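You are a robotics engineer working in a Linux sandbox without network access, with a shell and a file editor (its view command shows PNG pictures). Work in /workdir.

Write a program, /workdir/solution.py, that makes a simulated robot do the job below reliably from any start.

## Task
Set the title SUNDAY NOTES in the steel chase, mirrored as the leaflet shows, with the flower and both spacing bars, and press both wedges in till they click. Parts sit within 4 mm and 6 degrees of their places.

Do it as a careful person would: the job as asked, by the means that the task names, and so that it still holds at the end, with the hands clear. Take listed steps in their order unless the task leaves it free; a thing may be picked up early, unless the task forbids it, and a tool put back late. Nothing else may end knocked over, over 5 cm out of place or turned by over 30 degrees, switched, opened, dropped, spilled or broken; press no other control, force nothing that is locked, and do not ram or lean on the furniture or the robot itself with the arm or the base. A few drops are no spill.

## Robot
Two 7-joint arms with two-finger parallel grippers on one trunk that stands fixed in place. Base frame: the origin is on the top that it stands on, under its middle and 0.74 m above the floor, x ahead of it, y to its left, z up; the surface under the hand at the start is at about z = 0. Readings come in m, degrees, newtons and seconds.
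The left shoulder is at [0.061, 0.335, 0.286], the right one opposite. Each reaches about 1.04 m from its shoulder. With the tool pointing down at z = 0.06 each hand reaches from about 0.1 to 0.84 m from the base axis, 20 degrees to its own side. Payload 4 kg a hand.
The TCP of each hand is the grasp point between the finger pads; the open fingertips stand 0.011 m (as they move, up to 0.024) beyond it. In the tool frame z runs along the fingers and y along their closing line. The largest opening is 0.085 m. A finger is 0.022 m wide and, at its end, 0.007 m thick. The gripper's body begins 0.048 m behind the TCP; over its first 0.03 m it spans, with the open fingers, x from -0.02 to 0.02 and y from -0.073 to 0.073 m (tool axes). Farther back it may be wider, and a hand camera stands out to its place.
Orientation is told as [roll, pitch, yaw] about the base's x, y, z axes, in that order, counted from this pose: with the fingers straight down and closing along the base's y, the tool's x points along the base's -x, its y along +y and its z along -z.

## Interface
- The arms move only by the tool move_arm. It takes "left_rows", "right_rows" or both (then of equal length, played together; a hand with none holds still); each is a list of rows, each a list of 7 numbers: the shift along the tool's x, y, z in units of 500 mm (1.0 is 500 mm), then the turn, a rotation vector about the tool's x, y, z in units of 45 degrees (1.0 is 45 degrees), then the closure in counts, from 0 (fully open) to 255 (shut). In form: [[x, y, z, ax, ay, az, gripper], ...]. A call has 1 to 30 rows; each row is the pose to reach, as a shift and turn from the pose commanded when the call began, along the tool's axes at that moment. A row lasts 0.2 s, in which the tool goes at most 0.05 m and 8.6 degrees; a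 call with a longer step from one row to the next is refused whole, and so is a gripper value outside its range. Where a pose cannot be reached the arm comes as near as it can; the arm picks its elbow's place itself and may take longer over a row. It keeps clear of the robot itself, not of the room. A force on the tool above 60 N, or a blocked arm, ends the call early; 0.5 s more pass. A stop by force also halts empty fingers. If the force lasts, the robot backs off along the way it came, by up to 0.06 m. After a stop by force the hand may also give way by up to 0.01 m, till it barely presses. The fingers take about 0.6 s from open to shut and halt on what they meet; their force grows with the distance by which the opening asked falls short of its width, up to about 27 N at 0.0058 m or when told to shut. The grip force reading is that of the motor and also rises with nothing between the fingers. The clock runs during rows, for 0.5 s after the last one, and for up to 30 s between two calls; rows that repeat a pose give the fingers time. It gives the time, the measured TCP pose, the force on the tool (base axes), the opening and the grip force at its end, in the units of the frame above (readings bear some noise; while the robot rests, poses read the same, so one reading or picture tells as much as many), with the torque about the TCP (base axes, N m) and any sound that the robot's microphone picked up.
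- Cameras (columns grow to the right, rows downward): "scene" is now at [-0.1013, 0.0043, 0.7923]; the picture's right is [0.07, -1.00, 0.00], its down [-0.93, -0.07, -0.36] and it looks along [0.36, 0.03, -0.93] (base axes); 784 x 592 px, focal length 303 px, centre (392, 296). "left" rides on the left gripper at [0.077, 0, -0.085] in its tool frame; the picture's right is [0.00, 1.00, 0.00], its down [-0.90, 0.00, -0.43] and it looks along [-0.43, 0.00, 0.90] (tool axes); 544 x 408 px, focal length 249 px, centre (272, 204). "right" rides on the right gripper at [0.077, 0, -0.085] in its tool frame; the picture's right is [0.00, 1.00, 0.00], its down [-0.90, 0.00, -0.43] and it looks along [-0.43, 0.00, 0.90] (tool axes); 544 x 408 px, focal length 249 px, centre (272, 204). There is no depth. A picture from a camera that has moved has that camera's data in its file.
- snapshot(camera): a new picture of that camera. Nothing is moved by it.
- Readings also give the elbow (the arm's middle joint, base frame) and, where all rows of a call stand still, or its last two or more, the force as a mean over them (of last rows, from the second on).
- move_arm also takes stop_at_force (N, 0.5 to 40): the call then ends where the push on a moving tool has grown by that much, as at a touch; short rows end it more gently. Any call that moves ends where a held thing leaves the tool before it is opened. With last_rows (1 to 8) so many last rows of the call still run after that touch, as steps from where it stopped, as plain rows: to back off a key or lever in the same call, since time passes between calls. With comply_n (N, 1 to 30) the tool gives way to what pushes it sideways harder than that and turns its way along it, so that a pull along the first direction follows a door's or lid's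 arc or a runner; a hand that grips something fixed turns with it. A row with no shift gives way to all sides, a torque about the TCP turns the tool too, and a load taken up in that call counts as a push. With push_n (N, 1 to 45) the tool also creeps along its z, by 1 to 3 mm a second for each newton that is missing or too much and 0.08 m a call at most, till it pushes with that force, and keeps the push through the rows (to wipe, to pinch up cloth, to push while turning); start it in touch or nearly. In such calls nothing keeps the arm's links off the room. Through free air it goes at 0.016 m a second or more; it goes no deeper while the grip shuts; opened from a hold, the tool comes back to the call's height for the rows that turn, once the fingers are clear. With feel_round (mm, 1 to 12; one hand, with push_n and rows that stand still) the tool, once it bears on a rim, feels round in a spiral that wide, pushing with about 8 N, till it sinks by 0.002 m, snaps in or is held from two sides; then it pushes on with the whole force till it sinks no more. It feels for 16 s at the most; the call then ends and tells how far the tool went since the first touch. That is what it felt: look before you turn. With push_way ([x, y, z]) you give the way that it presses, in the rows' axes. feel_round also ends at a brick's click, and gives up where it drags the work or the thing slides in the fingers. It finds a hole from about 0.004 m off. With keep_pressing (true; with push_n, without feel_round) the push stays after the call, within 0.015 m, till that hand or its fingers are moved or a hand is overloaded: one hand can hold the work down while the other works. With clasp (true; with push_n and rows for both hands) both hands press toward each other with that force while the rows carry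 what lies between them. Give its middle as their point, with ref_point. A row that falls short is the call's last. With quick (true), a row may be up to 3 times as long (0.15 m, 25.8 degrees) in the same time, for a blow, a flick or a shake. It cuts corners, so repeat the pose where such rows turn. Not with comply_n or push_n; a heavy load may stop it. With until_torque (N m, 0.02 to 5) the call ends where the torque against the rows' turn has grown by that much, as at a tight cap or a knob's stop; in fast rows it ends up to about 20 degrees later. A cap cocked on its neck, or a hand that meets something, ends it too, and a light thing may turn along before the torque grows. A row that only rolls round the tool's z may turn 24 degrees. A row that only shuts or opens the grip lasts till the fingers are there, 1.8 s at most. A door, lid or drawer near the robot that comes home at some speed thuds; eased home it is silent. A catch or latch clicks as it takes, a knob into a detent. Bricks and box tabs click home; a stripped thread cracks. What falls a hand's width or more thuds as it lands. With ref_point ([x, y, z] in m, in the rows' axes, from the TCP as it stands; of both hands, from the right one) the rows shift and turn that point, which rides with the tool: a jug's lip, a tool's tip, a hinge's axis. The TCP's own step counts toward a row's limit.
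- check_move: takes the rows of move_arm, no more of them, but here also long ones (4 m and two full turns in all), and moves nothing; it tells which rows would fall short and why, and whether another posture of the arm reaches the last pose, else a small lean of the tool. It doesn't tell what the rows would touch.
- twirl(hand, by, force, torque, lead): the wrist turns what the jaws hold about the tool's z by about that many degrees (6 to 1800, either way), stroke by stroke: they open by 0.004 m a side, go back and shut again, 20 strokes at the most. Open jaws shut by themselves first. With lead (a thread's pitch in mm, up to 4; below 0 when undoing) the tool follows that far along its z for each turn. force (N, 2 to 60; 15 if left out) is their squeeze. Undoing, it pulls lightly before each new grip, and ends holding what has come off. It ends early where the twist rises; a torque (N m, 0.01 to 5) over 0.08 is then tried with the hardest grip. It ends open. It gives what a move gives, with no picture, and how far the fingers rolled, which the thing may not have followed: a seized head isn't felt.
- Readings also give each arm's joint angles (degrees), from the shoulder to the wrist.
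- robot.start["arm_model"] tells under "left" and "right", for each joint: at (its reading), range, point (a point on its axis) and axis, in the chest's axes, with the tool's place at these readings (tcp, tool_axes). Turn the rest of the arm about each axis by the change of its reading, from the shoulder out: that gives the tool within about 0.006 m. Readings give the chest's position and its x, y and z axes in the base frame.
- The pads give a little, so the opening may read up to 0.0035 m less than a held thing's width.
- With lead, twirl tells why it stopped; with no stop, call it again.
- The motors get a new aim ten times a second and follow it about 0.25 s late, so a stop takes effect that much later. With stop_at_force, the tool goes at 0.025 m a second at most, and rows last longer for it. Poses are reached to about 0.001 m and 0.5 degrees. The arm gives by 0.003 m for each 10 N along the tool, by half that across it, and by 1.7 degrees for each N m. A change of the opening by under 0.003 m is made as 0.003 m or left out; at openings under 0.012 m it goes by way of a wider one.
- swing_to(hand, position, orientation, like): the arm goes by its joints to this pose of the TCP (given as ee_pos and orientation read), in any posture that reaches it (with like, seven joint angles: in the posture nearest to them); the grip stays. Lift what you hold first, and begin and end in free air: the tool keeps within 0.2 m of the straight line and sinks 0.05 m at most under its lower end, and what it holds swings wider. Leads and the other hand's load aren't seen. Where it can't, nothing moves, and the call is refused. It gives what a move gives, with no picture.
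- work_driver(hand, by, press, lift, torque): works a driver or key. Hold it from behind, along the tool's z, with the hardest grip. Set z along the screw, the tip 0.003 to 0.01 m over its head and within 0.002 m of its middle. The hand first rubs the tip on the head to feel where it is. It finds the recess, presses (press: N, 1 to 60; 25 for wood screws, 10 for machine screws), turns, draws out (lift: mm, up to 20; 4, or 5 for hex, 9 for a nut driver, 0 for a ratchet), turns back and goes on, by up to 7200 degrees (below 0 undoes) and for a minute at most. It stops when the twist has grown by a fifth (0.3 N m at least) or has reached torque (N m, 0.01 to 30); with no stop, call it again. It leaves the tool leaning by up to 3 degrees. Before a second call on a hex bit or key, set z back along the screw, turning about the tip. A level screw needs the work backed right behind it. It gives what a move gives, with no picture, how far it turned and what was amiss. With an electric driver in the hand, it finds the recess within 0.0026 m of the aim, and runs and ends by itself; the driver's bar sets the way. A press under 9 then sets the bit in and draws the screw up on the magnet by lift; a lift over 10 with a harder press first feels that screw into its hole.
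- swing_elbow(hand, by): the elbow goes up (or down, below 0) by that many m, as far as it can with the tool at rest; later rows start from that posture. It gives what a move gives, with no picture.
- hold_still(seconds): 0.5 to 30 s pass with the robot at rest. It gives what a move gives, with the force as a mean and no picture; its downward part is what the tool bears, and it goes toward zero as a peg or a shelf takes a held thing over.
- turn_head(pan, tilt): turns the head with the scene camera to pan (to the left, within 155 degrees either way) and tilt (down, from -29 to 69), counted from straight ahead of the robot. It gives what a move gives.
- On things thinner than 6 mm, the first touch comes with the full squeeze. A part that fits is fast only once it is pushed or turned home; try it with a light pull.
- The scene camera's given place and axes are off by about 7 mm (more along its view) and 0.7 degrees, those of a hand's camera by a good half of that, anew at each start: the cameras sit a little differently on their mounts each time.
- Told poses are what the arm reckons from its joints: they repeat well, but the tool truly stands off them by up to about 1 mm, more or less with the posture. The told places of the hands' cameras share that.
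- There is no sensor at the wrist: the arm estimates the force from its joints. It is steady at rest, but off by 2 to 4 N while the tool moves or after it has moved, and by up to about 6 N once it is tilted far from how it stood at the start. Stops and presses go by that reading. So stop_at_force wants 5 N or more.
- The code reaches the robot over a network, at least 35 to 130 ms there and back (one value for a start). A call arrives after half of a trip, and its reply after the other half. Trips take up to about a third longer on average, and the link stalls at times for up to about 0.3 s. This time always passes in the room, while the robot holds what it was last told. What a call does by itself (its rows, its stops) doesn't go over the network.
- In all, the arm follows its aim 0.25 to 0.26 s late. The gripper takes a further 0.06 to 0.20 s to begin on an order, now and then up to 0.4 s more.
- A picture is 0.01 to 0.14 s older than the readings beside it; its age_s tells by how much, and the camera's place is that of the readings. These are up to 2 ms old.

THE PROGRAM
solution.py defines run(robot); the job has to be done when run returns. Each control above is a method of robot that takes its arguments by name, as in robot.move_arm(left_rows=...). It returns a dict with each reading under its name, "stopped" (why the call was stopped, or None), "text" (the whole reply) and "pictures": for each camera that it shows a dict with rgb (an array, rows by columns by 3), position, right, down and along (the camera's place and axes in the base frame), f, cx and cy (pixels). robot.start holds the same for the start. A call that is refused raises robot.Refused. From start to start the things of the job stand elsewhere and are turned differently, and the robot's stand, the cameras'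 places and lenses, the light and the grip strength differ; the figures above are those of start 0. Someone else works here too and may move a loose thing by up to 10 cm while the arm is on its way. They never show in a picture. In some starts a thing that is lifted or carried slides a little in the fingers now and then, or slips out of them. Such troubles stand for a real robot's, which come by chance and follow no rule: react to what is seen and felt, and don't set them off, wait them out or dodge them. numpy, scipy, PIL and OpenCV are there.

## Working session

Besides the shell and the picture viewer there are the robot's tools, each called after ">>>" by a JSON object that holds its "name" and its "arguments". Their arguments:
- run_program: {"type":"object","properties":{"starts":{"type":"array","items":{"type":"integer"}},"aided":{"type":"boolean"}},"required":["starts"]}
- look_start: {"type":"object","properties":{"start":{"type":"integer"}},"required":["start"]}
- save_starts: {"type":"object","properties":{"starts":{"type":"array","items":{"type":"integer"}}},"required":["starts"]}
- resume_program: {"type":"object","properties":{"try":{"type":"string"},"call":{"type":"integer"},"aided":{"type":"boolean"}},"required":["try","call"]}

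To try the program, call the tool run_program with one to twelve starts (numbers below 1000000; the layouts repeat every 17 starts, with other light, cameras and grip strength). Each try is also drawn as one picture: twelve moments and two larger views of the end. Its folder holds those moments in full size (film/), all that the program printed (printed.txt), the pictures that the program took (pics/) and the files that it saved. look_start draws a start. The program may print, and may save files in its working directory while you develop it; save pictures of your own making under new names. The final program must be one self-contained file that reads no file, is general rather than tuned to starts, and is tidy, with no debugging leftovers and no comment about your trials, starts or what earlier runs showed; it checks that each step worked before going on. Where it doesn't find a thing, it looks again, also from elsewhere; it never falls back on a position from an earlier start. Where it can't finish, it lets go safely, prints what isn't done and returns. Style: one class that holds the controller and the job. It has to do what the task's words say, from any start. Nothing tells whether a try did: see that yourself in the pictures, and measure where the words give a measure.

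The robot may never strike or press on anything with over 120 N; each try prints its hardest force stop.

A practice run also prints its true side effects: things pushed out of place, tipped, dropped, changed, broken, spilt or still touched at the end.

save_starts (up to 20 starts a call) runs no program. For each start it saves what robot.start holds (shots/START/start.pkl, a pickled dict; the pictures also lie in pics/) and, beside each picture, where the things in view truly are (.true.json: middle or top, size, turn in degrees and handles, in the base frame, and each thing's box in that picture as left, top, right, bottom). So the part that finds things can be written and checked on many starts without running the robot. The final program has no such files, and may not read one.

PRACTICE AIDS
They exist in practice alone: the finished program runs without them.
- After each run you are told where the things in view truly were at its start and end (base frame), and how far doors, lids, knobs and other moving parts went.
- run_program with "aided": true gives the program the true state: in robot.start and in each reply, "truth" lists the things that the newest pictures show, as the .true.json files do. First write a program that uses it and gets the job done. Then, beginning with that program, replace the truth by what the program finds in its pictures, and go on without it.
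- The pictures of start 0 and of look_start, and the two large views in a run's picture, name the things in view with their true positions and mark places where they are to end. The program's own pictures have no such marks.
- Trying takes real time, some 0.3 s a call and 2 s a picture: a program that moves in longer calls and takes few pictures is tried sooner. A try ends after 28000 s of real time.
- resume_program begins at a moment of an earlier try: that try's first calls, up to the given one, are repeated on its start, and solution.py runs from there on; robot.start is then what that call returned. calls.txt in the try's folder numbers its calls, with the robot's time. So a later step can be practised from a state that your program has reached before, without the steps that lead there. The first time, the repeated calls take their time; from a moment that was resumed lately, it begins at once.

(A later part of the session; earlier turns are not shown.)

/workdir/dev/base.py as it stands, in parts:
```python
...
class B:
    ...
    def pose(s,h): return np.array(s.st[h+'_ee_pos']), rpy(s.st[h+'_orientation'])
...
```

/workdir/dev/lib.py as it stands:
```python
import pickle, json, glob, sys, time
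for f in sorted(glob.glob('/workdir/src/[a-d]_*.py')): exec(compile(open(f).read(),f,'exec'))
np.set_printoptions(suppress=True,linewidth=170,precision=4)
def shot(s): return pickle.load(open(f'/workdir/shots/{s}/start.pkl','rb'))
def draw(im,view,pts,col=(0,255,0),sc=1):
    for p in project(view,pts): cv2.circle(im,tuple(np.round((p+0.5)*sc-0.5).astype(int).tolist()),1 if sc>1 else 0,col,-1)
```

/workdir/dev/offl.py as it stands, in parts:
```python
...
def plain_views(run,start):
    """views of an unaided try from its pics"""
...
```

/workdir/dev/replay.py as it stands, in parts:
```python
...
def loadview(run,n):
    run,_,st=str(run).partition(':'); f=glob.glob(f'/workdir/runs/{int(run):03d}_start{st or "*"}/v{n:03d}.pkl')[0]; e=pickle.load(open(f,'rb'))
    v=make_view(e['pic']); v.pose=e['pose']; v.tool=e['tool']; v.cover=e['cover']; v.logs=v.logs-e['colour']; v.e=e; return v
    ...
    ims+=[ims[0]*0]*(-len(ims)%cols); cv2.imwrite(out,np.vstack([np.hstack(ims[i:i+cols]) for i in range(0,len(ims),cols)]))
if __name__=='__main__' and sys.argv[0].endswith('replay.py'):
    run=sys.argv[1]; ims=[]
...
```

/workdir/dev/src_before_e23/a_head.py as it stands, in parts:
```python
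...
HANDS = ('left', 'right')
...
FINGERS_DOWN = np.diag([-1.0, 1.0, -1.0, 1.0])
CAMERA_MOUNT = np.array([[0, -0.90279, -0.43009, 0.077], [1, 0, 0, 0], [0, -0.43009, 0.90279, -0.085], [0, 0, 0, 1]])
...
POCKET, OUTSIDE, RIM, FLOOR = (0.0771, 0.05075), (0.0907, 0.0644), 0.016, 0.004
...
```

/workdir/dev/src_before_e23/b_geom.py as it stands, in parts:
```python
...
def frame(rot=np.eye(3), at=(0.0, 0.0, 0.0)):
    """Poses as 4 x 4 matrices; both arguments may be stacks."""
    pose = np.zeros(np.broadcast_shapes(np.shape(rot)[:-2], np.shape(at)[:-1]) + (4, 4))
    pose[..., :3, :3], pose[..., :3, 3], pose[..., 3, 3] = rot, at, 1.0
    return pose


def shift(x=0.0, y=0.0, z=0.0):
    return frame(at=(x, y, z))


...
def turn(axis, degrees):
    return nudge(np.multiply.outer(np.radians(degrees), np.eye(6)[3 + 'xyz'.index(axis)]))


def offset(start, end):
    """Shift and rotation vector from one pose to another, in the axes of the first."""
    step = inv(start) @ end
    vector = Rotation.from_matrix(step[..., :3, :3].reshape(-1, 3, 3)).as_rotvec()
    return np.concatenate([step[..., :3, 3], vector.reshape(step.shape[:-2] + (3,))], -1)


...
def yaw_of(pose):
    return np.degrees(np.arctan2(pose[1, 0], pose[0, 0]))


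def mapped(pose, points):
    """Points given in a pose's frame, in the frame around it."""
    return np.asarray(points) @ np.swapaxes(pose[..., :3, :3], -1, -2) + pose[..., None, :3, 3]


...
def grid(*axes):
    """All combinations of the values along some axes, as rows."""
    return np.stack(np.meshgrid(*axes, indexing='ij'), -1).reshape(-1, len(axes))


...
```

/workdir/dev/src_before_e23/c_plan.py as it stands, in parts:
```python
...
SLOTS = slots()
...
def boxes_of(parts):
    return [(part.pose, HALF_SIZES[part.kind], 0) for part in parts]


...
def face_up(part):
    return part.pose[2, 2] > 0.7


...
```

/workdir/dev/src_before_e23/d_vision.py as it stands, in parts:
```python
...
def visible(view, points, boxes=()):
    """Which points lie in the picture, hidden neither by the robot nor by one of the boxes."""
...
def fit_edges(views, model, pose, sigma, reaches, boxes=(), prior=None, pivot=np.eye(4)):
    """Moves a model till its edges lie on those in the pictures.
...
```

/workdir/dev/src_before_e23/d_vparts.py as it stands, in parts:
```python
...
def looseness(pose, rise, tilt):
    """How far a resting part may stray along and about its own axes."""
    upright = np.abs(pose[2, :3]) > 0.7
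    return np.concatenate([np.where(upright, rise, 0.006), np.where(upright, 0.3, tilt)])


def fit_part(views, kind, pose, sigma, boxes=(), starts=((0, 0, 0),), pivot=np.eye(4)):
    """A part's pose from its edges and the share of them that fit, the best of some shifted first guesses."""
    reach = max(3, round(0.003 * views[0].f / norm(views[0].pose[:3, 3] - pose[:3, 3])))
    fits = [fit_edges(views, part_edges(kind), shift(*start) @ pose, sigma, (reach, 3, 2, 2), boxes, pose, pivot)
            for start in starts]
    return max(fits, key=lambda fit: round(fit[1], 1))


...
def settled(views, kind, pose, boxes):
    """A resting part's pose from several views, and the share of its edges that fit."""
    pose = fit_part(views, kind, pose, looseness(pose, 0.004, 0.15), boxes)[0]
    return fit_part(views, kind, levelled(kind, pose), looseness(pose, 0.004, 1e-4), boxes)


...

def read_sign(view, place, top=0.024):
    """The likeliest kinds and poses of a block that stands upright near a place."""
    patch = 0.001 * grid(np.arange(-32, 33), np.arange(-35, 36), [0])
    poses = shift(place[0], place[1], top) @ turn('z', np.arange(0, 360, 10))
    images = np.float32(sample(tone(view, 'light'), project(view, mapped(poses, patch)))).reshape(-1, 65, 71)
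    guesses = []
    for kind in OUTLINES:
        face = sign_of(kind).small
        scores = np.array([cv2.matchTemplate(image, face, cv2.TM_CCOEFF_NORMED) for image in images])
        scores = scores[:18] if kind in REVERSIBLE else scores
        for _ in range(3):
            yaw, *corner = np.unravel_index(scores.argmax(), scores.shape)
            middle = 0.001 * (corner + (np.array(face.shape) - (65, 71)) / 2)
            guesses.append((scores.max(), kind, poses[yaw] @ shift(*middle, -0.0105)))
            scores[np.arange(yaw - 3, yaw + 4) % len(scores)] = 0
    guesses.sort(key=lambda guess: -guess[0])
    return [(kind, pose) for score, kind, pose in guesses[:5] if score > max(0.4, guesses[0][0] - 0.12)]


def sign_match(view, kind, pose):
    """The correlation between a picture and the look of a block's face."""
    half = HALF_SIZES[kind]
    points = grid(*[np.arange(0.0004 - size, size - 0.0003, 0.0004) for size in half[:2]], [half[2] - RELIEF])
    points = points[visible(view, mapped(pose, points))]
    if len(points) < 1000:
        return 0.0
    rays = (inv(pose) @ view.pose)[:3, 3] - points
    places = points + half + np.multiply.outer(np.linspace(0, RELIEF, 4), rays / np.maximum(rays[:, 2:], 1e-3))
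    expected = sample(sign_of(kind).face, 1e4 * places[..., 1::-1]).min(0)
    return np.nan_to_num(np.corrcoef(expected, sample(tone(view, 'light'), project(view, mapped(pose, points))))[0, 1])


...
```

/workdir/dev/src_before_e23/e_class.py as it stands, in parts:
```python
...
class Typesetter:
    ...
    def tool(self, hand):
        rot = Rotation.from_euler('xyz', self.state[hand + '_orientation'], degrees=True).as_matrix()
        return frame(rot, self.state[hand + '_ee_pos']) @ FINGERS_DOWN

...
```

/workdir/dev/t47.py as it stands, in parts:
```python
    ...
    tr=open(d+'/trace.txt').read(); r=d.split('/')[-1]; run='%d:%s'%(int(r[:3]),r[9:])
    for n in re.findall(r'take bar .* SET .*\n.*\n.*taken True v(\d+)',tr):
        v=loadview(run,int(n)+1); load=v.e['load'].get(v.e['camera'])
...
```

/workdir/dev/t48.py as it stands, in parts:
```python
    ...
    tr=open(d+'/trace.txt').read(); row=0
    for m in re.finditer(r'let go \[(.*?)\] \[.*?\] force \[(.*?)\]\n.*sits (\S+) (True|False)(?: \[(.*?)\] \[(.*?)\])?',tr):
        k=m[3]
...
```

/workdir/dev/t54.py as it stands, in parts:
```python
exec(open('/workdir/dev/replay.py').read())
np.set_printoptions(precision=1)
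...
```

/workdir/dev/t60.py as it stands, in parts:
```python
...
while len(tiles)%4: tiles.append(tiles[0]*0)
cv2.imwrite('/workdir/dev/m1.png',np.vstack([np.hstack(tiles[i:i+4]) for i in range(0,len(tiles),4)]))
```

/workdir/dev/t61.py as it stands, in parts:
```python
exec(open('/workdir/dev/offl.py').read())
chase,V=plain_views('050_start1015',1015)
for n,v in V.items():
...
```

```bash
cd /workdir && cat > dev/t62.py <<'E'
exec(open('/workdir/dev/offl.py').read())
import inspect
src=open('/workdir/src/d_vparts.py').read(); a=src.index('def read_sign'); b=src.index('def sign_match')
exec(src[a:b].replace('def read_sign','def rs').replace('return [(kind, pose) for','return [(kind, round(yaw_of(pose)),round(float(score),3)) for'))
chase,V=plain_views('050_start1015',1015)
for n in (282,285,288,291,294):
    for dx,dy,top in ((0,0,.024),(.0004,0,.024),(0,.0004,.024),(-.0004,-.0004,.024),(0,0,.0255)):
        print(n,rs(V[n],np.array([.269+dx,-.058+dy,.012]),top))
ims=[]
for n in (270,282,285,288,291,294,298,300,308,317,320,323):
    im=V[n].rgb[...,::-1].copy(); cv2.putText(im,str(n),(3,18),0,0.7,(0,255,255),2); ims.append(im)
cv2.imwrite('/workdir/dev/m1.png',np.vstack([np.hstack(ims[i:i+3]) for i in range(0,12,3)]))
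E
python dev/t62.py; sed -n 255,322p runs/050_start1015/calls.txt | awk '{printf "%s:%s ",$1,$4}'
```

```text
282 [('N', -100, 0.805), ('N', 80, 0.781)]
282 [('N', 80, 0.787), ('N', -100, 0.785)]
282 [('N', -100, 0.817), ('N', 80, 0.801)]
282 [('N', -100, 0.819), ('N', 80, 0.795)]
282 [('N', -100, 0.809), ('N', 80, 0.79)]
285 [('N', -100, 0.79), ('N', 80, 0.772)]
285 [('N', 80, 0.783), ('N', -100, 0.776), ('A', -120, 0.668)]
285 [('N', 80, 0.795), ('N', -100, 0.795)]
285 [('N', 80, 0.8), ('N', -100, 0.795)]
285 [('N', -100, 0.768), ('N', 80, 0.763), ('A', -120, 0.656)]
288 [('N', 80, 0.861), ('N', -100, 0.853)]
288 [('N', 80, 0.858), ('N', -100, 0.85), ('T', 0, 0.739)]
288 [('N', -100, 0.878), ('N', 80, 0.868)]
288 [('N', -100, 0.879), ('N', 80, 0.859)]
288 [('N', -100, 0.863), ('N', 80, 0.845)]
291 [('N', -100, 0.842), ('N', 80, 0.815)]
291 [('N', -100, 0.837), ('N', 80, 0.801)]
291 [('N', -100, 0.822), ('N', 80, 0.785)]
291 [('N', -100, 0.806), ('N', 80, 0.795)]
291 [('N', -100, 0.786), ('N', 80, 0.777)]
294 [('N', -100, 0.874), ('N', 80, 0.855)]
294 [('N', -100, 0.872), ('N', 80, 0.854)]
294 [('N', -100, 0.863), ('N', 80, 0.829)]
294 [('N', -100, 0.844), ('N', 80, 0.839)]
294 [('N', -100, 0.85), ('N', 80, 0.845)]
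255:move_arm 256:snapshot 257:check_move 258:move_arm 259:snapshot 260:check_move 261:move_arm 262:snapshot 263:move_arm 264:snapshot 265:move_arm 266:move_arm 267:move_arm 268:move_arm 269:check_move 270:move_arm 271:move_arm 272:snapshot 273:move_arm 274:move_arm 275:move_arm 276:move_arm 277:move_arm 278:move_arm 279:move_arm 280:snapshot 281:check_move 282:move_arm 283:snapshot 284:check_move 285:move_arm 286:snapshot 287:check_move 288:move_arm 289:snapshot 290:move_arm 291:swing_to 292:swing_to 293:check_move 294:move_arm 295:snapshot 296:move_arm 297:snapshot 298:move_arm 299:move_arm 300:move_arm 301:move_arm 302:check_move 303:move_arm 304:move_arm 305:snapshot 306:move_arm 307:move_arm 308:move_arm 309:move_arm 310:move_arm 311:move_arm 312:move_arm 313:snapshot 314:check_move 315:move_arm 316:snapshot 317:move_arm 318:snapshot 319:move_arm 320:move_arm 321:move_arm 322:move_arm 
```

View /workdir/dev/m1.png

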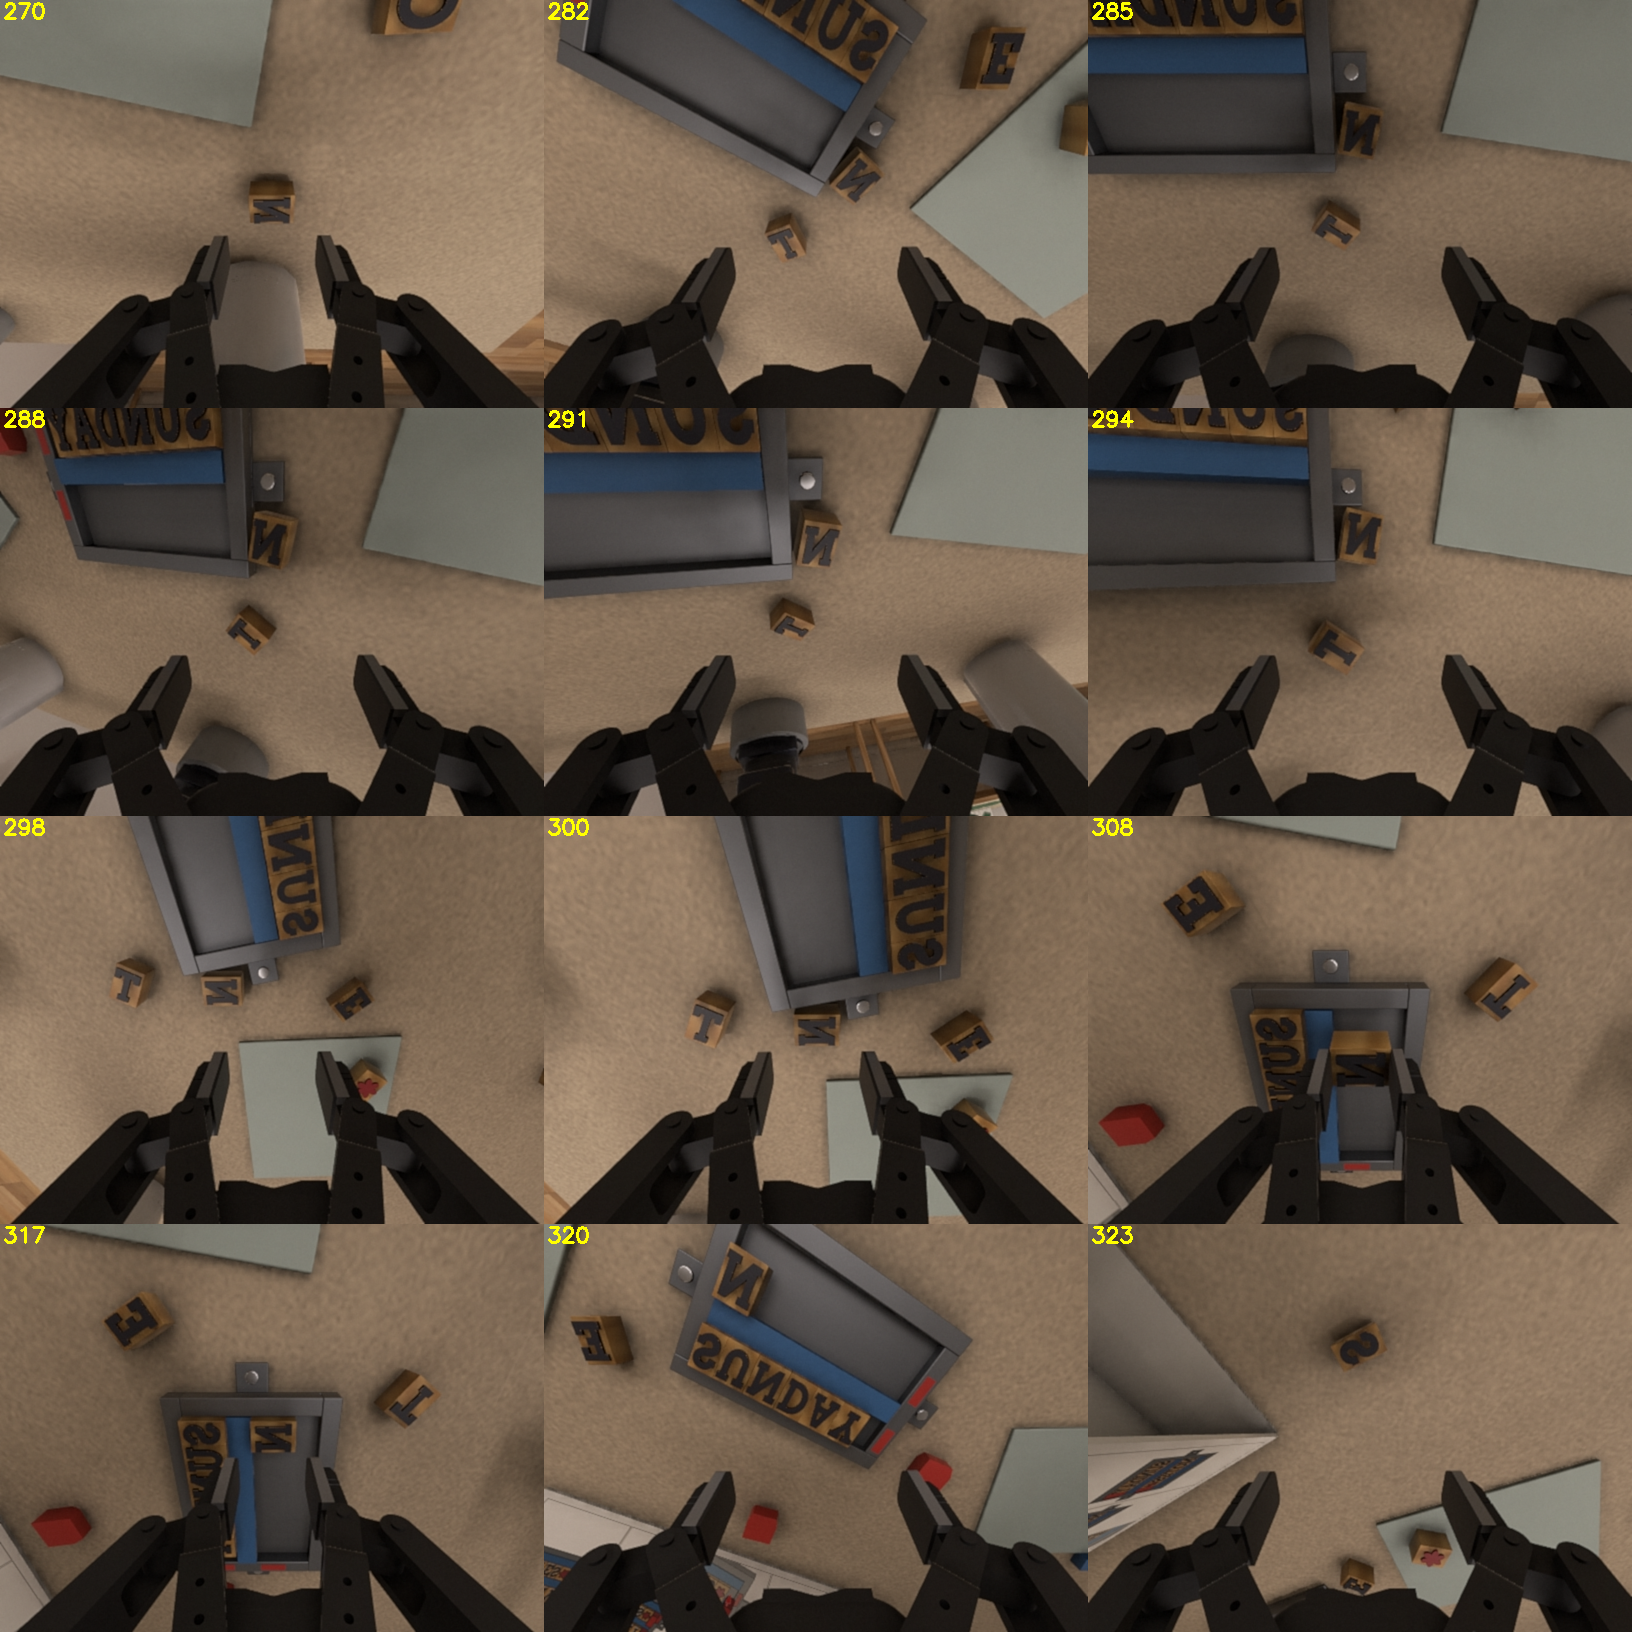

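```bash
cd /workdir && cat > dev/t63.py <<'E'
exec(open('/workdir/dev/replay.py').read().split("if __name__")[0])
import re
def both(views,pose,boxes):
    out=[]
    for g in (pose,pose@turn('z',180)):
        p,s=fit_part(views,'N',g,looseness(g,0.002,0.03),boxes)
        out.append((np.mean([sign_match(v,'N',p) for v in views]),s))
    return np.array(out)
R=[]
for f in sorted(glob.glob('/workdir/runs/0[2-5]*/trace.txt')):
    run=f.split('/')[-2]; key=run.replace('_start',':')
    if int(run[:3])<26: continue
    L=open(f).read().splitlines()
    for i,l in enumerate(L):
        try:
            m=re.search(r'v(\d+) sits N True',l)
            if m:
                v=loadview(key,int(m[1])); e=v.e; k,slot=SLOTS[e['seated']]
                if k!='N': continue
                seat=e['chase']@slot; boxes=boxes_of([Record(kind=k,pose=e['chase']@s) for k,s in SLOTS[:e['seated']]])
                p,s=fit_part([v],'N',seat,looseness(seat,0.002,0.03),boxes,grid((0,-0.0025),(0,-0.004),[0])@seat[:3,:3].T)
                R.append(('sits',key,int(m[1]),both([v],p,boxes)))
            m=re.search(r'taken True v(\d+)',l)
            if m and [x for x in L[max(0,i-6):i] if ' take ' in x][-1].split()[2]=='N':
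                n=int(m[1]); vs=[loadview(key,n-1),loadview(key,n)]; e=vs[1].e
                at=np.array(re.search(r'\[(.*?)\]',l)[1].split(),float)*1e-3
                part=min(e['parts'],key=lambda p:norm(p.pose[:3,3]-at))
                if part.kind!='N' or not face_up(part): continue
                p,s=settled(vs,'N',frame(part.pose[:3,:3],at),[])
                R.append(('take',key,n,both(vs,p,[])))
            m=re.search(r'inspect v(\d+) (\d+)',l)
            if m:
                v=loadview(key,int(m[1])); e=v.e
                for idx in (2,7):
                    if idx<e['seated']:
                        seat=e['chase']@SLOTS[idx][1]; boxes=boxes_of([Record(kind=k,pose=e['chase']@s) for j,(k,s) in enumerate(SLOTS[:e['seated']]) if j!=idx])
                        p,s=fit_part([v],'N',seat,looseness(seat,0.002,0.03),boxes,grid((0,-0.0025),(0,-0.004),[0])@seat[:3,:3].T)
                        if s>0.45 and sign_match(v,'N',p)>0.5: R.append(('inspect',key,int(m[1]),both([v],p,boxes)))
        except Exception as x: print('ERR',run,l[:40],repr(x)[:80])
pickle.dump(R,open('/tmp/nflip.pkl','wb'))
for t in ('take','sits','inspect'):
    a=np.array([r[3] for r in R if r[0]==t]); d=a[:,0]-a[:,1]; m=d[:,0]+d[:,1]/4
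    print(t,len(a),'match',np.percentile(d[:,0],[0,1,5,50,100]),'share',np.percentile(d[:,1],[0,1,5,50,100]),'merit',np.percentile(m,[0,1,5,50,100]))
    print('  worst',[(r[1],r[2],r[3].round(2).tolist()) for r in sorted([r for r in R if r[0]==t],key=lambda r:(r[3][0]-r[3][1])@(1,.25))[:4]])
E
time python dev/t63.py 2>&1 | tail -20
```

```text
take 210 match [-0.0231 -0.0212  0.0028  0.0412  0.0983] share [-0.04    0.0088  0.0184  0.0343  0.0697] merit [-0.0326 -0.012   0.0123  0.0492  0.1097]
  worst [('041:73', 9, [[0.86, 0.91], [0.89, 0.95]]), ('026:37', 22, [[0.65, 0.83], [0.68, 0.8]]), ('046:107', 9, [[0.7, 0.9], [0.72, 0.86]]), ('046:124', 27, [[0.75, 0.89], [0.76, 0.85]])]
sits 178 match [-0.0101  0.0034  0.0152  0.0346  0.0788] share [-0.0114 -0.0013  0.0057  0.036   0.0719] merit [0.0004 0.0124 0.0231 0.0443 0.0804]
  worst [('034:66', 56, [[0.61, 0.91], [0.62, 0.87]]), ('026:32', 52, [[0.61, 0.87], [0.61, 0.84]]), ('048:188', 41, [[0.87, 0.86], [0.86, 0.84]]), ('034:61', 54, [[0.71, 0.93], [0.7, 0.9]])]
inspect 767 match [0.0124 0.0232 0.0275 0.0401 0.0626] share [-0.0383  0.      0.0144  0.0388  0.1287] merit [0.0218 0.0298 0.0359 0.0495 0.082 ]
  worst [('047:160', 128, [[0.76, 0.89], [0.74, 0.88]]), ('051:2048', 59, [[0.82, 0.95], [0.81, 0.91]]), ('042:95', 38, [[0.82, 0.86], [0.78, 0.9]]), ('051:1015', 49, [[0.8, 0.82], [0.78, 0.79]])]
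real	2m19.974s
user	2m18.046s
sys	0m0.772s
```

```bash
cd /workdir && ls runs/050_start2048/pics | grep png | sed 's/.png//' | tr '\n' ' '; cat > dev/t64.py <<'E'
import sys,glob,cv2,numpy as np
run=sys.argv[1]; ims=[]
for n in sys.argv[2:]:
    f=glob.glob(f'/workdir/runs/{run}/pics/{int(n):03d}_*.png')[0]; im=cv2.imread(f)[60:340,110:440]; im=np.clip(im*(120/np.median(im)),0,255).astype(np.uint8)
    cv2.putText(im,f.split('/')[-1][:-4],(3,18),0,0.6,(0,255,255),2); ims.append(im)
ims+=[ims[0]*0]*(-len(ims)%6)
cv2.imwrite('/workdir/dev/m1.png',np.vstack([np.hstack(ims[i:i+6]) for i in range(0,len(ims),6)]))
E
python - <<'E'
import glob,subprocess
fs=sorted(glob.glob('/workdir/runs/050_start2048/pics/*.png')); ns=[(int(f.split('/')[-1][:3]),f) for f in fs]
first=[n for n,f in ns if 'left' in f and n>380][0]
sel=[str(n) for n,f in ns if n>=first-5 and 'scene' not in f][:36]; print(sel)
subprocess.run(['python','/workdir/dev/t64.py','050_start2048',*sel])
E
```

```text
000_left 000_right 000_scene 005_scene 009_left 015_right 020_right 024_right 027_right 031_right 036_right 038_right 055_right 059_right 061_right 071_right 080_right 084_right 086_right 096_right 105_right 109_right 111_right 120_right 129_right 134_right 138_scene 141_right 145_right 151_left 153_left 156_left 160_left 162_left 171_left 179_left 183_left 185_left 192_left 201_left 209_left 211_left 218_left 227_left 230_left 234_left 240_right 242_right 251_right 265_right 268_right 271_right 274_right 281_right 290_right 293_right 295_right 303_right 312_right 315_right 317_right 325_right 333_right 336_right 338_right 346_right 354_right 357_right 362_right 368_right 370_right 377_right 384_left 386_left 401_left 403_left 410_left 418_left 423_left 426_left 429_left 432_left 435_left 437_left 445_left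 457_left 460_left 464_left 467_left 470_left 473_left 476_left 479_left 481_left 488_left 497_left 501_left 504_left 507_left 510_left 513_left 516_left 523_left 531_left 535_left 538_left 541_left 544_left 548_left 550_left 557_left 569_left 573_left 576_left 579_left 582_left 585_left 588_left 591_left 593_left 600_left 609_left 612_left 614_left 621_left 629_left 632_left 634_left 641_left 650_left 653_left 655_left 662_left 670_left 673_left 678_left 681_left 683_left 691_left 704_left 707_left 710_left 713_left 716_left 720_left 723_left 725_left 739_left 741_left 748_left 762_left 765_left 768_left 771_left 777_right 779_right 793_right 796_right 799_right 802_right 808_left 810_left 825_left 827_left 835_left 848_left ['384', '386', '401', '403', '410', '418', '423', '426', '429', '432', '435', '437', '445', '457', '460', '464', '467', '470', '473', '476', '479', '481', '488', '497', '501', '504', '507', '510', '513', '516', '523', '531', '535', '538', '541', '544']
```

View /workdir/dev/m1.png

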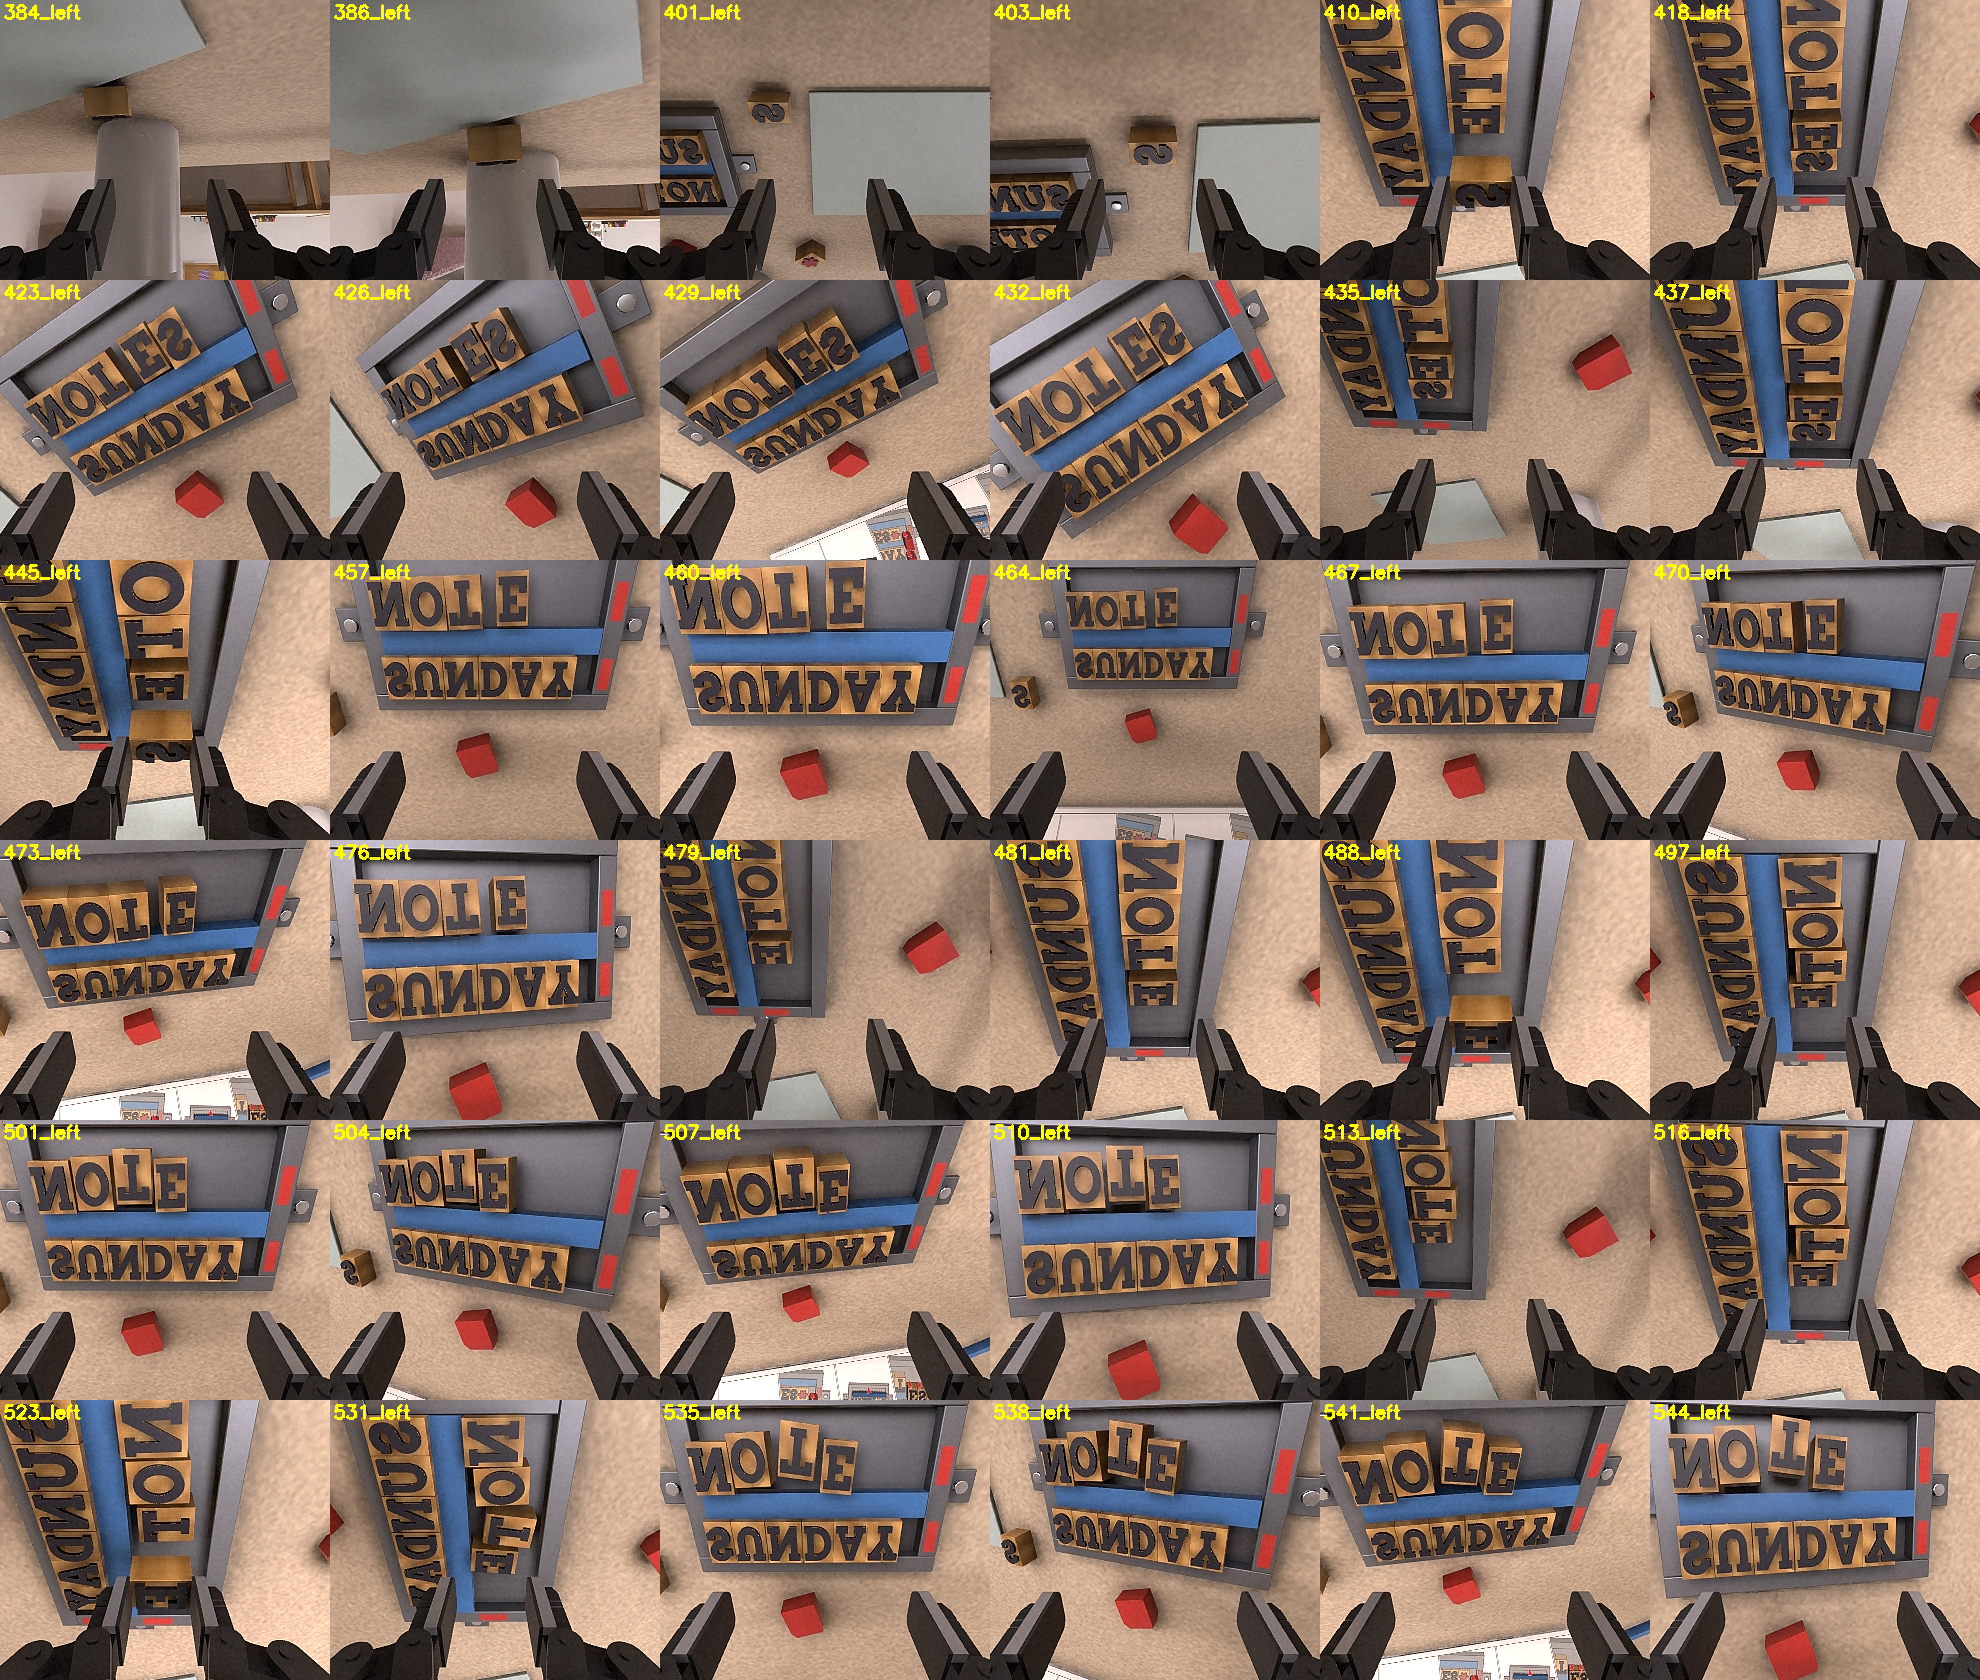

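```bash
cd /workdir && sed -n 128,209p src/d_vision.py; cat > dev/t65.py <<'E'
exec(open('/workdir/dev/offl.py').read())
np.set_printoptions(precision=1)
chase,V=plain_views('050_start2048',2048)
true=shift(0.255,0.05,0)@turn('z',-90)
print(offset(true,chase)*1e3)
for h in HANDS:
    v=[v for v in V.values() if v.camera==h][0]; print(h,'mount',offset(CAMERA_MOUNT,inv(v.tool)@v.pose)*1e3)
for n,v in V.items():
    if n>560: break
    if visible(v,mapped(true,grid((-.08,0,.08),(-.05,0,.05),[RIM]))).mean()<0.4: continue
    seated=[Record(kind=k,pose=true@s) for k,s in SLOTS[:12 if n>330 else 7 if n>230 else 0]]
    p,s=fit_edges([v],chase_edges,true,np.array([.004,.004,.0003,.002,.002,.004]),(6,4,3,2,2),boxes_of(seated))
    t=inv(true)@v.tool@FINGERS_DOWN
    if s>0.3: print(n,v.camera,'yaw %4.0f lean %2.0f z %3.0f'%(yaw_of(t),np.degrees(np.arccos(t[2,2].clip(-1,1))),1e3*t[2,3]),offset(true,p)[:3]*1e3,'%.2f'%s)
E
python dev/t65.py
```

```text
            for name, points, ways in model(view, pose):
                seen = visible(view, mapped(pose, points), boxes)
                if not seen.any():
                    continue
                pixels, normals, strength = find_edges(view, pose, name, points[seen], ways[seen], reach)
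                clear = strength > WEAKEST_EDGE
                sets.append((view, points[seen][clear], pixels[clear], normals[clear]))
                total += seen.sum()
        if total < 8:
            return pose, 0.0
        for _ in range(3):
            probed = np.concatenate([[pose], pose @ PROBES])
            misses = np.concatenate([((project(view, mapped(probed, points)) - pixels) * normals).sum(-1)
                                     for view, points, pixels, normals in sets], 1)
            strays = offset(prior @ pivot, probed @ pivot) / sigma
            weights = 1 / np.sqrt(1 + (misses[0] / max(0.5, reach / 4)) ** 2) / max(1.0, reach / 3)
            errors = np.concatenate([misses * weights, strays], 1)
            pose = pose @ nudge(-1e-5 * np.linalg.lstsq((errors[1:] - errors[0]).T, errors[0], rcond=None)[0])
    return pose, (np.abs(misses[0]) < 1.0).sum() / total


def camera_mount(view):
    """A hand camera's true place on the tool, from how it sees the open gripper."""
    points, ways = along(np.concatenate([GRIPPER_EDGES[:, ::-1], GRIPPER_EDGES * (1, -1, 1)]), 0.001)
    view = Record(**{**vars(view), 'pose': CAMERA_MOUNT, 'cover': []})
    normals = unit(project(view, points + 1e-4 * ways) - project(view, points))[:, ::-1] * (3, -3)
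    shifts = grid(*[np.arange(-0.0135, 0.014, 0.0015)] * 3)
    pixels = project(view, points[::2] + shifts[:, None])
    dark = cv2.GaussianBlur(tone(view, 'dark'), (0, 0), 1.3)
    contrast = np.clip(sample(dark, pixels + normals[::2]) - sample(dark, pixels - normals[::2]), -0.5, 0.7)
    pose, share = fit_edges([view], lambda *_: [('dark', points, ways)], shift(*shifts[contrast.mean(1).argmax()]),
                            np.array([0.005] * 3 + [0.006] * 3), (5, 3, 2, 2), prior=np.eye(4))
    return inv(pose) @ CAMERA_MOUNT, share


def chase_edges(view, pose):
    """The chase as a model for fit_edges."""
    outer = np.concatenate([rectangle(np.negative(OUTSIDE), OUTSIDE, height) for height in (0, RIM)])
    return [('blue', *around(silhouette(view, pose, outer), 0.004)),
            ('dark', *around(rectangle(np.negative(POCKET), POCKET, RIM), 0.004)),
            *[('red', *around(rectangle(*mark, RIM), 0.004)) for mark in RED_MARKS]]


def find_chase(view):
    """The chase in a wide view: a dark grey rectangle on the table's colour, with red marks at one end."""
    places = grid(np.arange(-0.1, 1.0, 0.004), np.arange(-0.8, 0.8, 0.004), [0.01]).reshape(-1, 400, 3)
    blue, light = (sample(tone(view, name), project(view, places)) for name in ('blue', 'light'))
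    seen = visible(view, places)
    steel = np.float32(seen & (blue > 0.12) & (light < -0.2))
    table = np.float32(seen & (np.abs(blue) < 0.12) & (light > -0.5))
    patch = grid(*[np.arange(-32, 33) * 0.004] * 2, [0]).reshape(65, 65, 3)
    best = (0, None)
    for yaw in range(0, 180, 6):
        beyond = (np.abs(mapped(turn('z', -yaw), patch)[..., :2]) - OUTSIDE).max(-1)
        inner, outer = np.float32(beyond < 0), np.float32((beyond > 0.004) & (beyond < 0.02))
        score = cv2.filter2D(steel, -1, inner / inner.sum()) * cv2.filter2D(table, -1, outer / outer.sum())
        if score.max() > best[0]:
            best = score.max(), shift(*places.reshape(-1, 3)[score.argmax(), :2]) @ turn('z', yaw)
    if best[0] < 0.3:
        return None
    sigma = np.array([0.01, 0.01, 0.002, 0.003, 0.003, 0.1])
    guesses = best[1] @ frame(at=grid(*[np.arange(-0.018, 0.02, 0.006)] * 2, [0]))
    pose = max((fit_edges([view], chase_edges, guess, sigma, (4, 2)) for guess in guesses), key=lambda fit: fit[1])[0]
    marks = np.concatenate([around(rectangle(*mark, RIM), 0.004)[0] for mark in RED_MARKS])
    pose = max(pose, pose @ turn('z', 180),
               key=lambda twin: sample(tone(view, 'red'), project(view, mapped(twin, marks))).mean())
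    pose, share = fit_edges([view], chase_edges, pose, sigma, (3, 2))
    return pose if share > 0.5 else None


def find_leaflet(view, chase):
    """The pose of the middle of the leaflet's lower edge; its y axis points behind the leaflet."""
    lean = turn('x', 90 - LEAFLET_LEAN)
    points, ways = around(mapped(lean, rectangle((-LEAFLET_WIDTH / 2, 0), (LEAFLET_WIDTH / 2, LEAFLET_LENGTH))), 0.02)
    inward = 0.008 * np.cross(lean[:3, 2], ways)
    guesses = grid(np.arange(-0.25, 0.25, 0.008), np.arange(0.1, 0.4, 0.008), [0], np.arange(-30, 31, 3))
    poses = chase @ frame(at=guesses[:, :3]) @ turn('z', guesses[:, 3])
    inside, outside = (sample(tone(view, 'paper'), project(view, mapped(poses, points + side * inward)))
                       for side in (1, -1))
    score = np.clip(inside - outside, -0.2, 0.4).mean(1)
    return fit_edges([view], lambda *_: [('paper', points, ways)], poses[score.argmax()],
                     np.array([0.02, 0.02, 0.002, 0.01, 0.01, 0.1]), (4, 3, 2))
[ 2.1 -9.1 -2.9 -1.6  0.3  0.2]
left mount [ 1.1 -2.  -1.7  1.4 -4.3  2.3]
right mount [-2.2  3.2 -4.8  2.4  0.8  0.4]
9 left yaw  -90 lean  0 z 176 [-0.3  1.4  0.1] 0.94
15 right yaw   90 lean  0 z 179 [-0.6  1.2  0.3] 0.90
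20 right yaw   90 lean  0 z  96 [-0.2  1.   0.7] 0.89
24 right yaw   90 lean 20 z  91 [-0.4  0.6  0.8] 0.89
27 right yaw   88 lean 20 z 107 [-0.5  0.7  0.7] 0.79
31 right yaw   92 lean 20 z  75 [0.1 0.8 0.2] 0.84
36 right yaw  -22 lean  0 z 120 [0.3 1.1 0.2] 0.97
38 right yaw  -22 lean  0 z  81 [-0.6  1.   0.4] 0.91
55 right yaw  120 lean  0 z  97 [-0.3  1.3  0.1] 0.71
71 right yaw    0 lean 10 z  75 [ 0.3  1.2 -0. ] 0.82
80 right yaw   -0 lean 12 z  88 [-0.1  1.4  0. ] 0.92
96 right yaw -180 lean  0 z  73 [0.5 0.2 0.4] 0.66
105 right yaw  180 lean  1 z  86 [-0.5  0.8  0.5] 0.56
109 right yaw  -90 lean  0 z 121 [ 0.6  0.9 -0.2] 0.83
120 right yaw  180 lean  0 z  73 [-0.6  0.2  0.5] 0.61
129 right yaw  180 lean  1 z  86 [-0.9  0.3  0.4] 0.63
141 right yaw   30 lean  0 z 183 [-0.4  1.4  0.5] 0.88
171 left yaw   -0 lean  0 z  74 [-1.1 -0.1 -0.5] 0.63
179 left yaw   -0 lean  1 z  86 [-1.3 -0.4 -0.5] 0.69
192 left yaw    0 lean 20 z  75 [-1.1 -0.3 -0.1] 0.74
201 left yaw    0 lean 20 z  88 [-1.3 -0.4 -0. ] 0.72
218 left yaw -180 lean  0 z  74 [-1.4 -0.6 -0.2] 0.56
227 left yaw  180 lean  0 z  86 [ 0.4 -0.5 -0.3] 0.72
230 left yaw   90 lean  0 z 108 [-0.4 -1.1  0.1] 0.70
251 right yaw    0 lean  0 z  72 [-0.2  1.4  0.1] 0.58
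265 right yaw    0 lean  2 z  88 [ 0.1  1.2 -0.1] 0.58
268 right yaw  -60 lean  0 z 111 [-0.4  1.1  0.4] 0.93
281 right yaw   -0 lean  0 z  75 [-0.7  1.5  0.3] 0.56
290 right yaw   -0 lean  3 z  89 [0.2 1.4 0.1] 0.63
303 right yaw    0 lean  0 z  76 [-0.8  1.3  0.3] 0.66
312 right yaw    0 lean  1 z  89 [-0.4  1.6  0.3] 0.70
325 right yaw    0 lean  0 z  75 [-0.6  1.6  0.5] 0.72
333 right yaw   -0 lean  1 z  89 [-0.4  1.4  0.2] 0.79
346 right yaw   -0 lean  0 z  76 [-0.2  1.5  0.6] 0.71
354 right yaw    0 lean  1 z  88 [-0.3  1.6  0.3] 0.79
401 left yaw  -90 lean 10 z 127 [ 0.5  1.4 -0.5] 0.69
410 left yaw -180 lean 10 z  78 [ 1.4 -0.1 -0.1] 0.73
418 left yaw -180 lean  9 z  91 [ 1.3 -0.   0. ] 0.86
423 left yaw   60 lean  0 z  99 [-1.  -0.9 -0.2] 0.80
426 left yaw   60 lean 20 z  97 [-0.8 -1.1 -0.1] 0.73
429 left yaw   58 lean 20 z 111 [-1.  -1.5  0.1] 0.77
432 left yaw   61 lean 20 z  76 [-1.1 -0.7  0.1] 0.74
435 left yaw -177 lean 20 z 130 [ 1.4 -0.3  0.1] 0.88
437 left yaw -178 lean 20 z  86 [ 1.1 -0.1 -0.1] 0.85
445 left yaw -180 lean 20 z  77 [-3.1  0.  -0.2] 0.66
457 left yaw   90 lean  0 z 109 [-0.8 -1.4  0.2] 0.82
460 left yaw   90 lean  0 z  80 [-0.4 -1.7  0.6] 0.92
464 left yaw   90 lean  0 z 180 [-0.4 -1.6  0.1] 0.94
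467 left yaw   90 lean  0 z  99 [-0.3 -1.2  0.1] 0.85
470 left yaw   90 lean 20 z  98 [-0.4 -1.2 -0.1] 0.82
473 left yaw   88 lean 20 z 109 [-0.1 -1.7 -0. ] 0.75
476 left yaw   91 lean 20 z  76 [-0.6 -1.8  0.1] 0.75
479 left yaw -178 lean 10 z 130 [ 1.5 -0.3 -0. ] 0.85
481 left yaw -179 lean 10 z  86 [ 0.9  0.1 -0.4] 0.80
488 left yaw -180 lean 10 z  77 [ 0.8 -0.5 -0.2] 0.77
497 left yaw -180 lean  9 z  90 [ 0.8 -0.1 -0.2] 0.73
501 left yaw   90 lean  0 z  99 [-0.4 -1.2 -0. ] 0.83
504 left yaw   90 lean 20 z  96 [-0.3 -0.9 -0.1] 0.86
507 left yaw   88 lean 20 z 111 [-0.2 -1.8 -0.1] 0.75
510 left yaw   92 lean 20 z  77 [-0.6 -1.7  0.1] 0.74
513 left yaw -178 lean 10 z 131 [ 1.2 -0.2  0.1] 0.86
516 left yaw -178 lean 10 z  86 [ 0.6 -0.1 -0.1] 0.78
523 left yaw -180 lean 10 z  76 [ 0.7 -0.1 -0.2] 0.71
531 left yaw -180 lean  8 z  91 [ 1.1 -0.3 -0.1] 0.74
535 left yaw   90 lean  0 z  99 [-0.5 -0.8 -0.1] 0.84
538 left yaw   90 lean 20 z  97 [-0.4 -1.  -0.1] 0.86
541 left yaw   88 lean 20 z 109 [-0.3 -1.6  0.1] 0.75
544 left yaw   92 lean 20 z  76 [-0.6 -1.6  0.2] 0.73
548 left yaw  175 lean 10 z 130 [ 1.4 -0.2 -0. ] 0.89
550 left yaw  175 lean 10 z  87 [ 1.1 -0.3 -0.1] 0.82
557 left yaw -180 lean  9 z  76 [ 0.7 -0.1 -0.2] 0.75
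```

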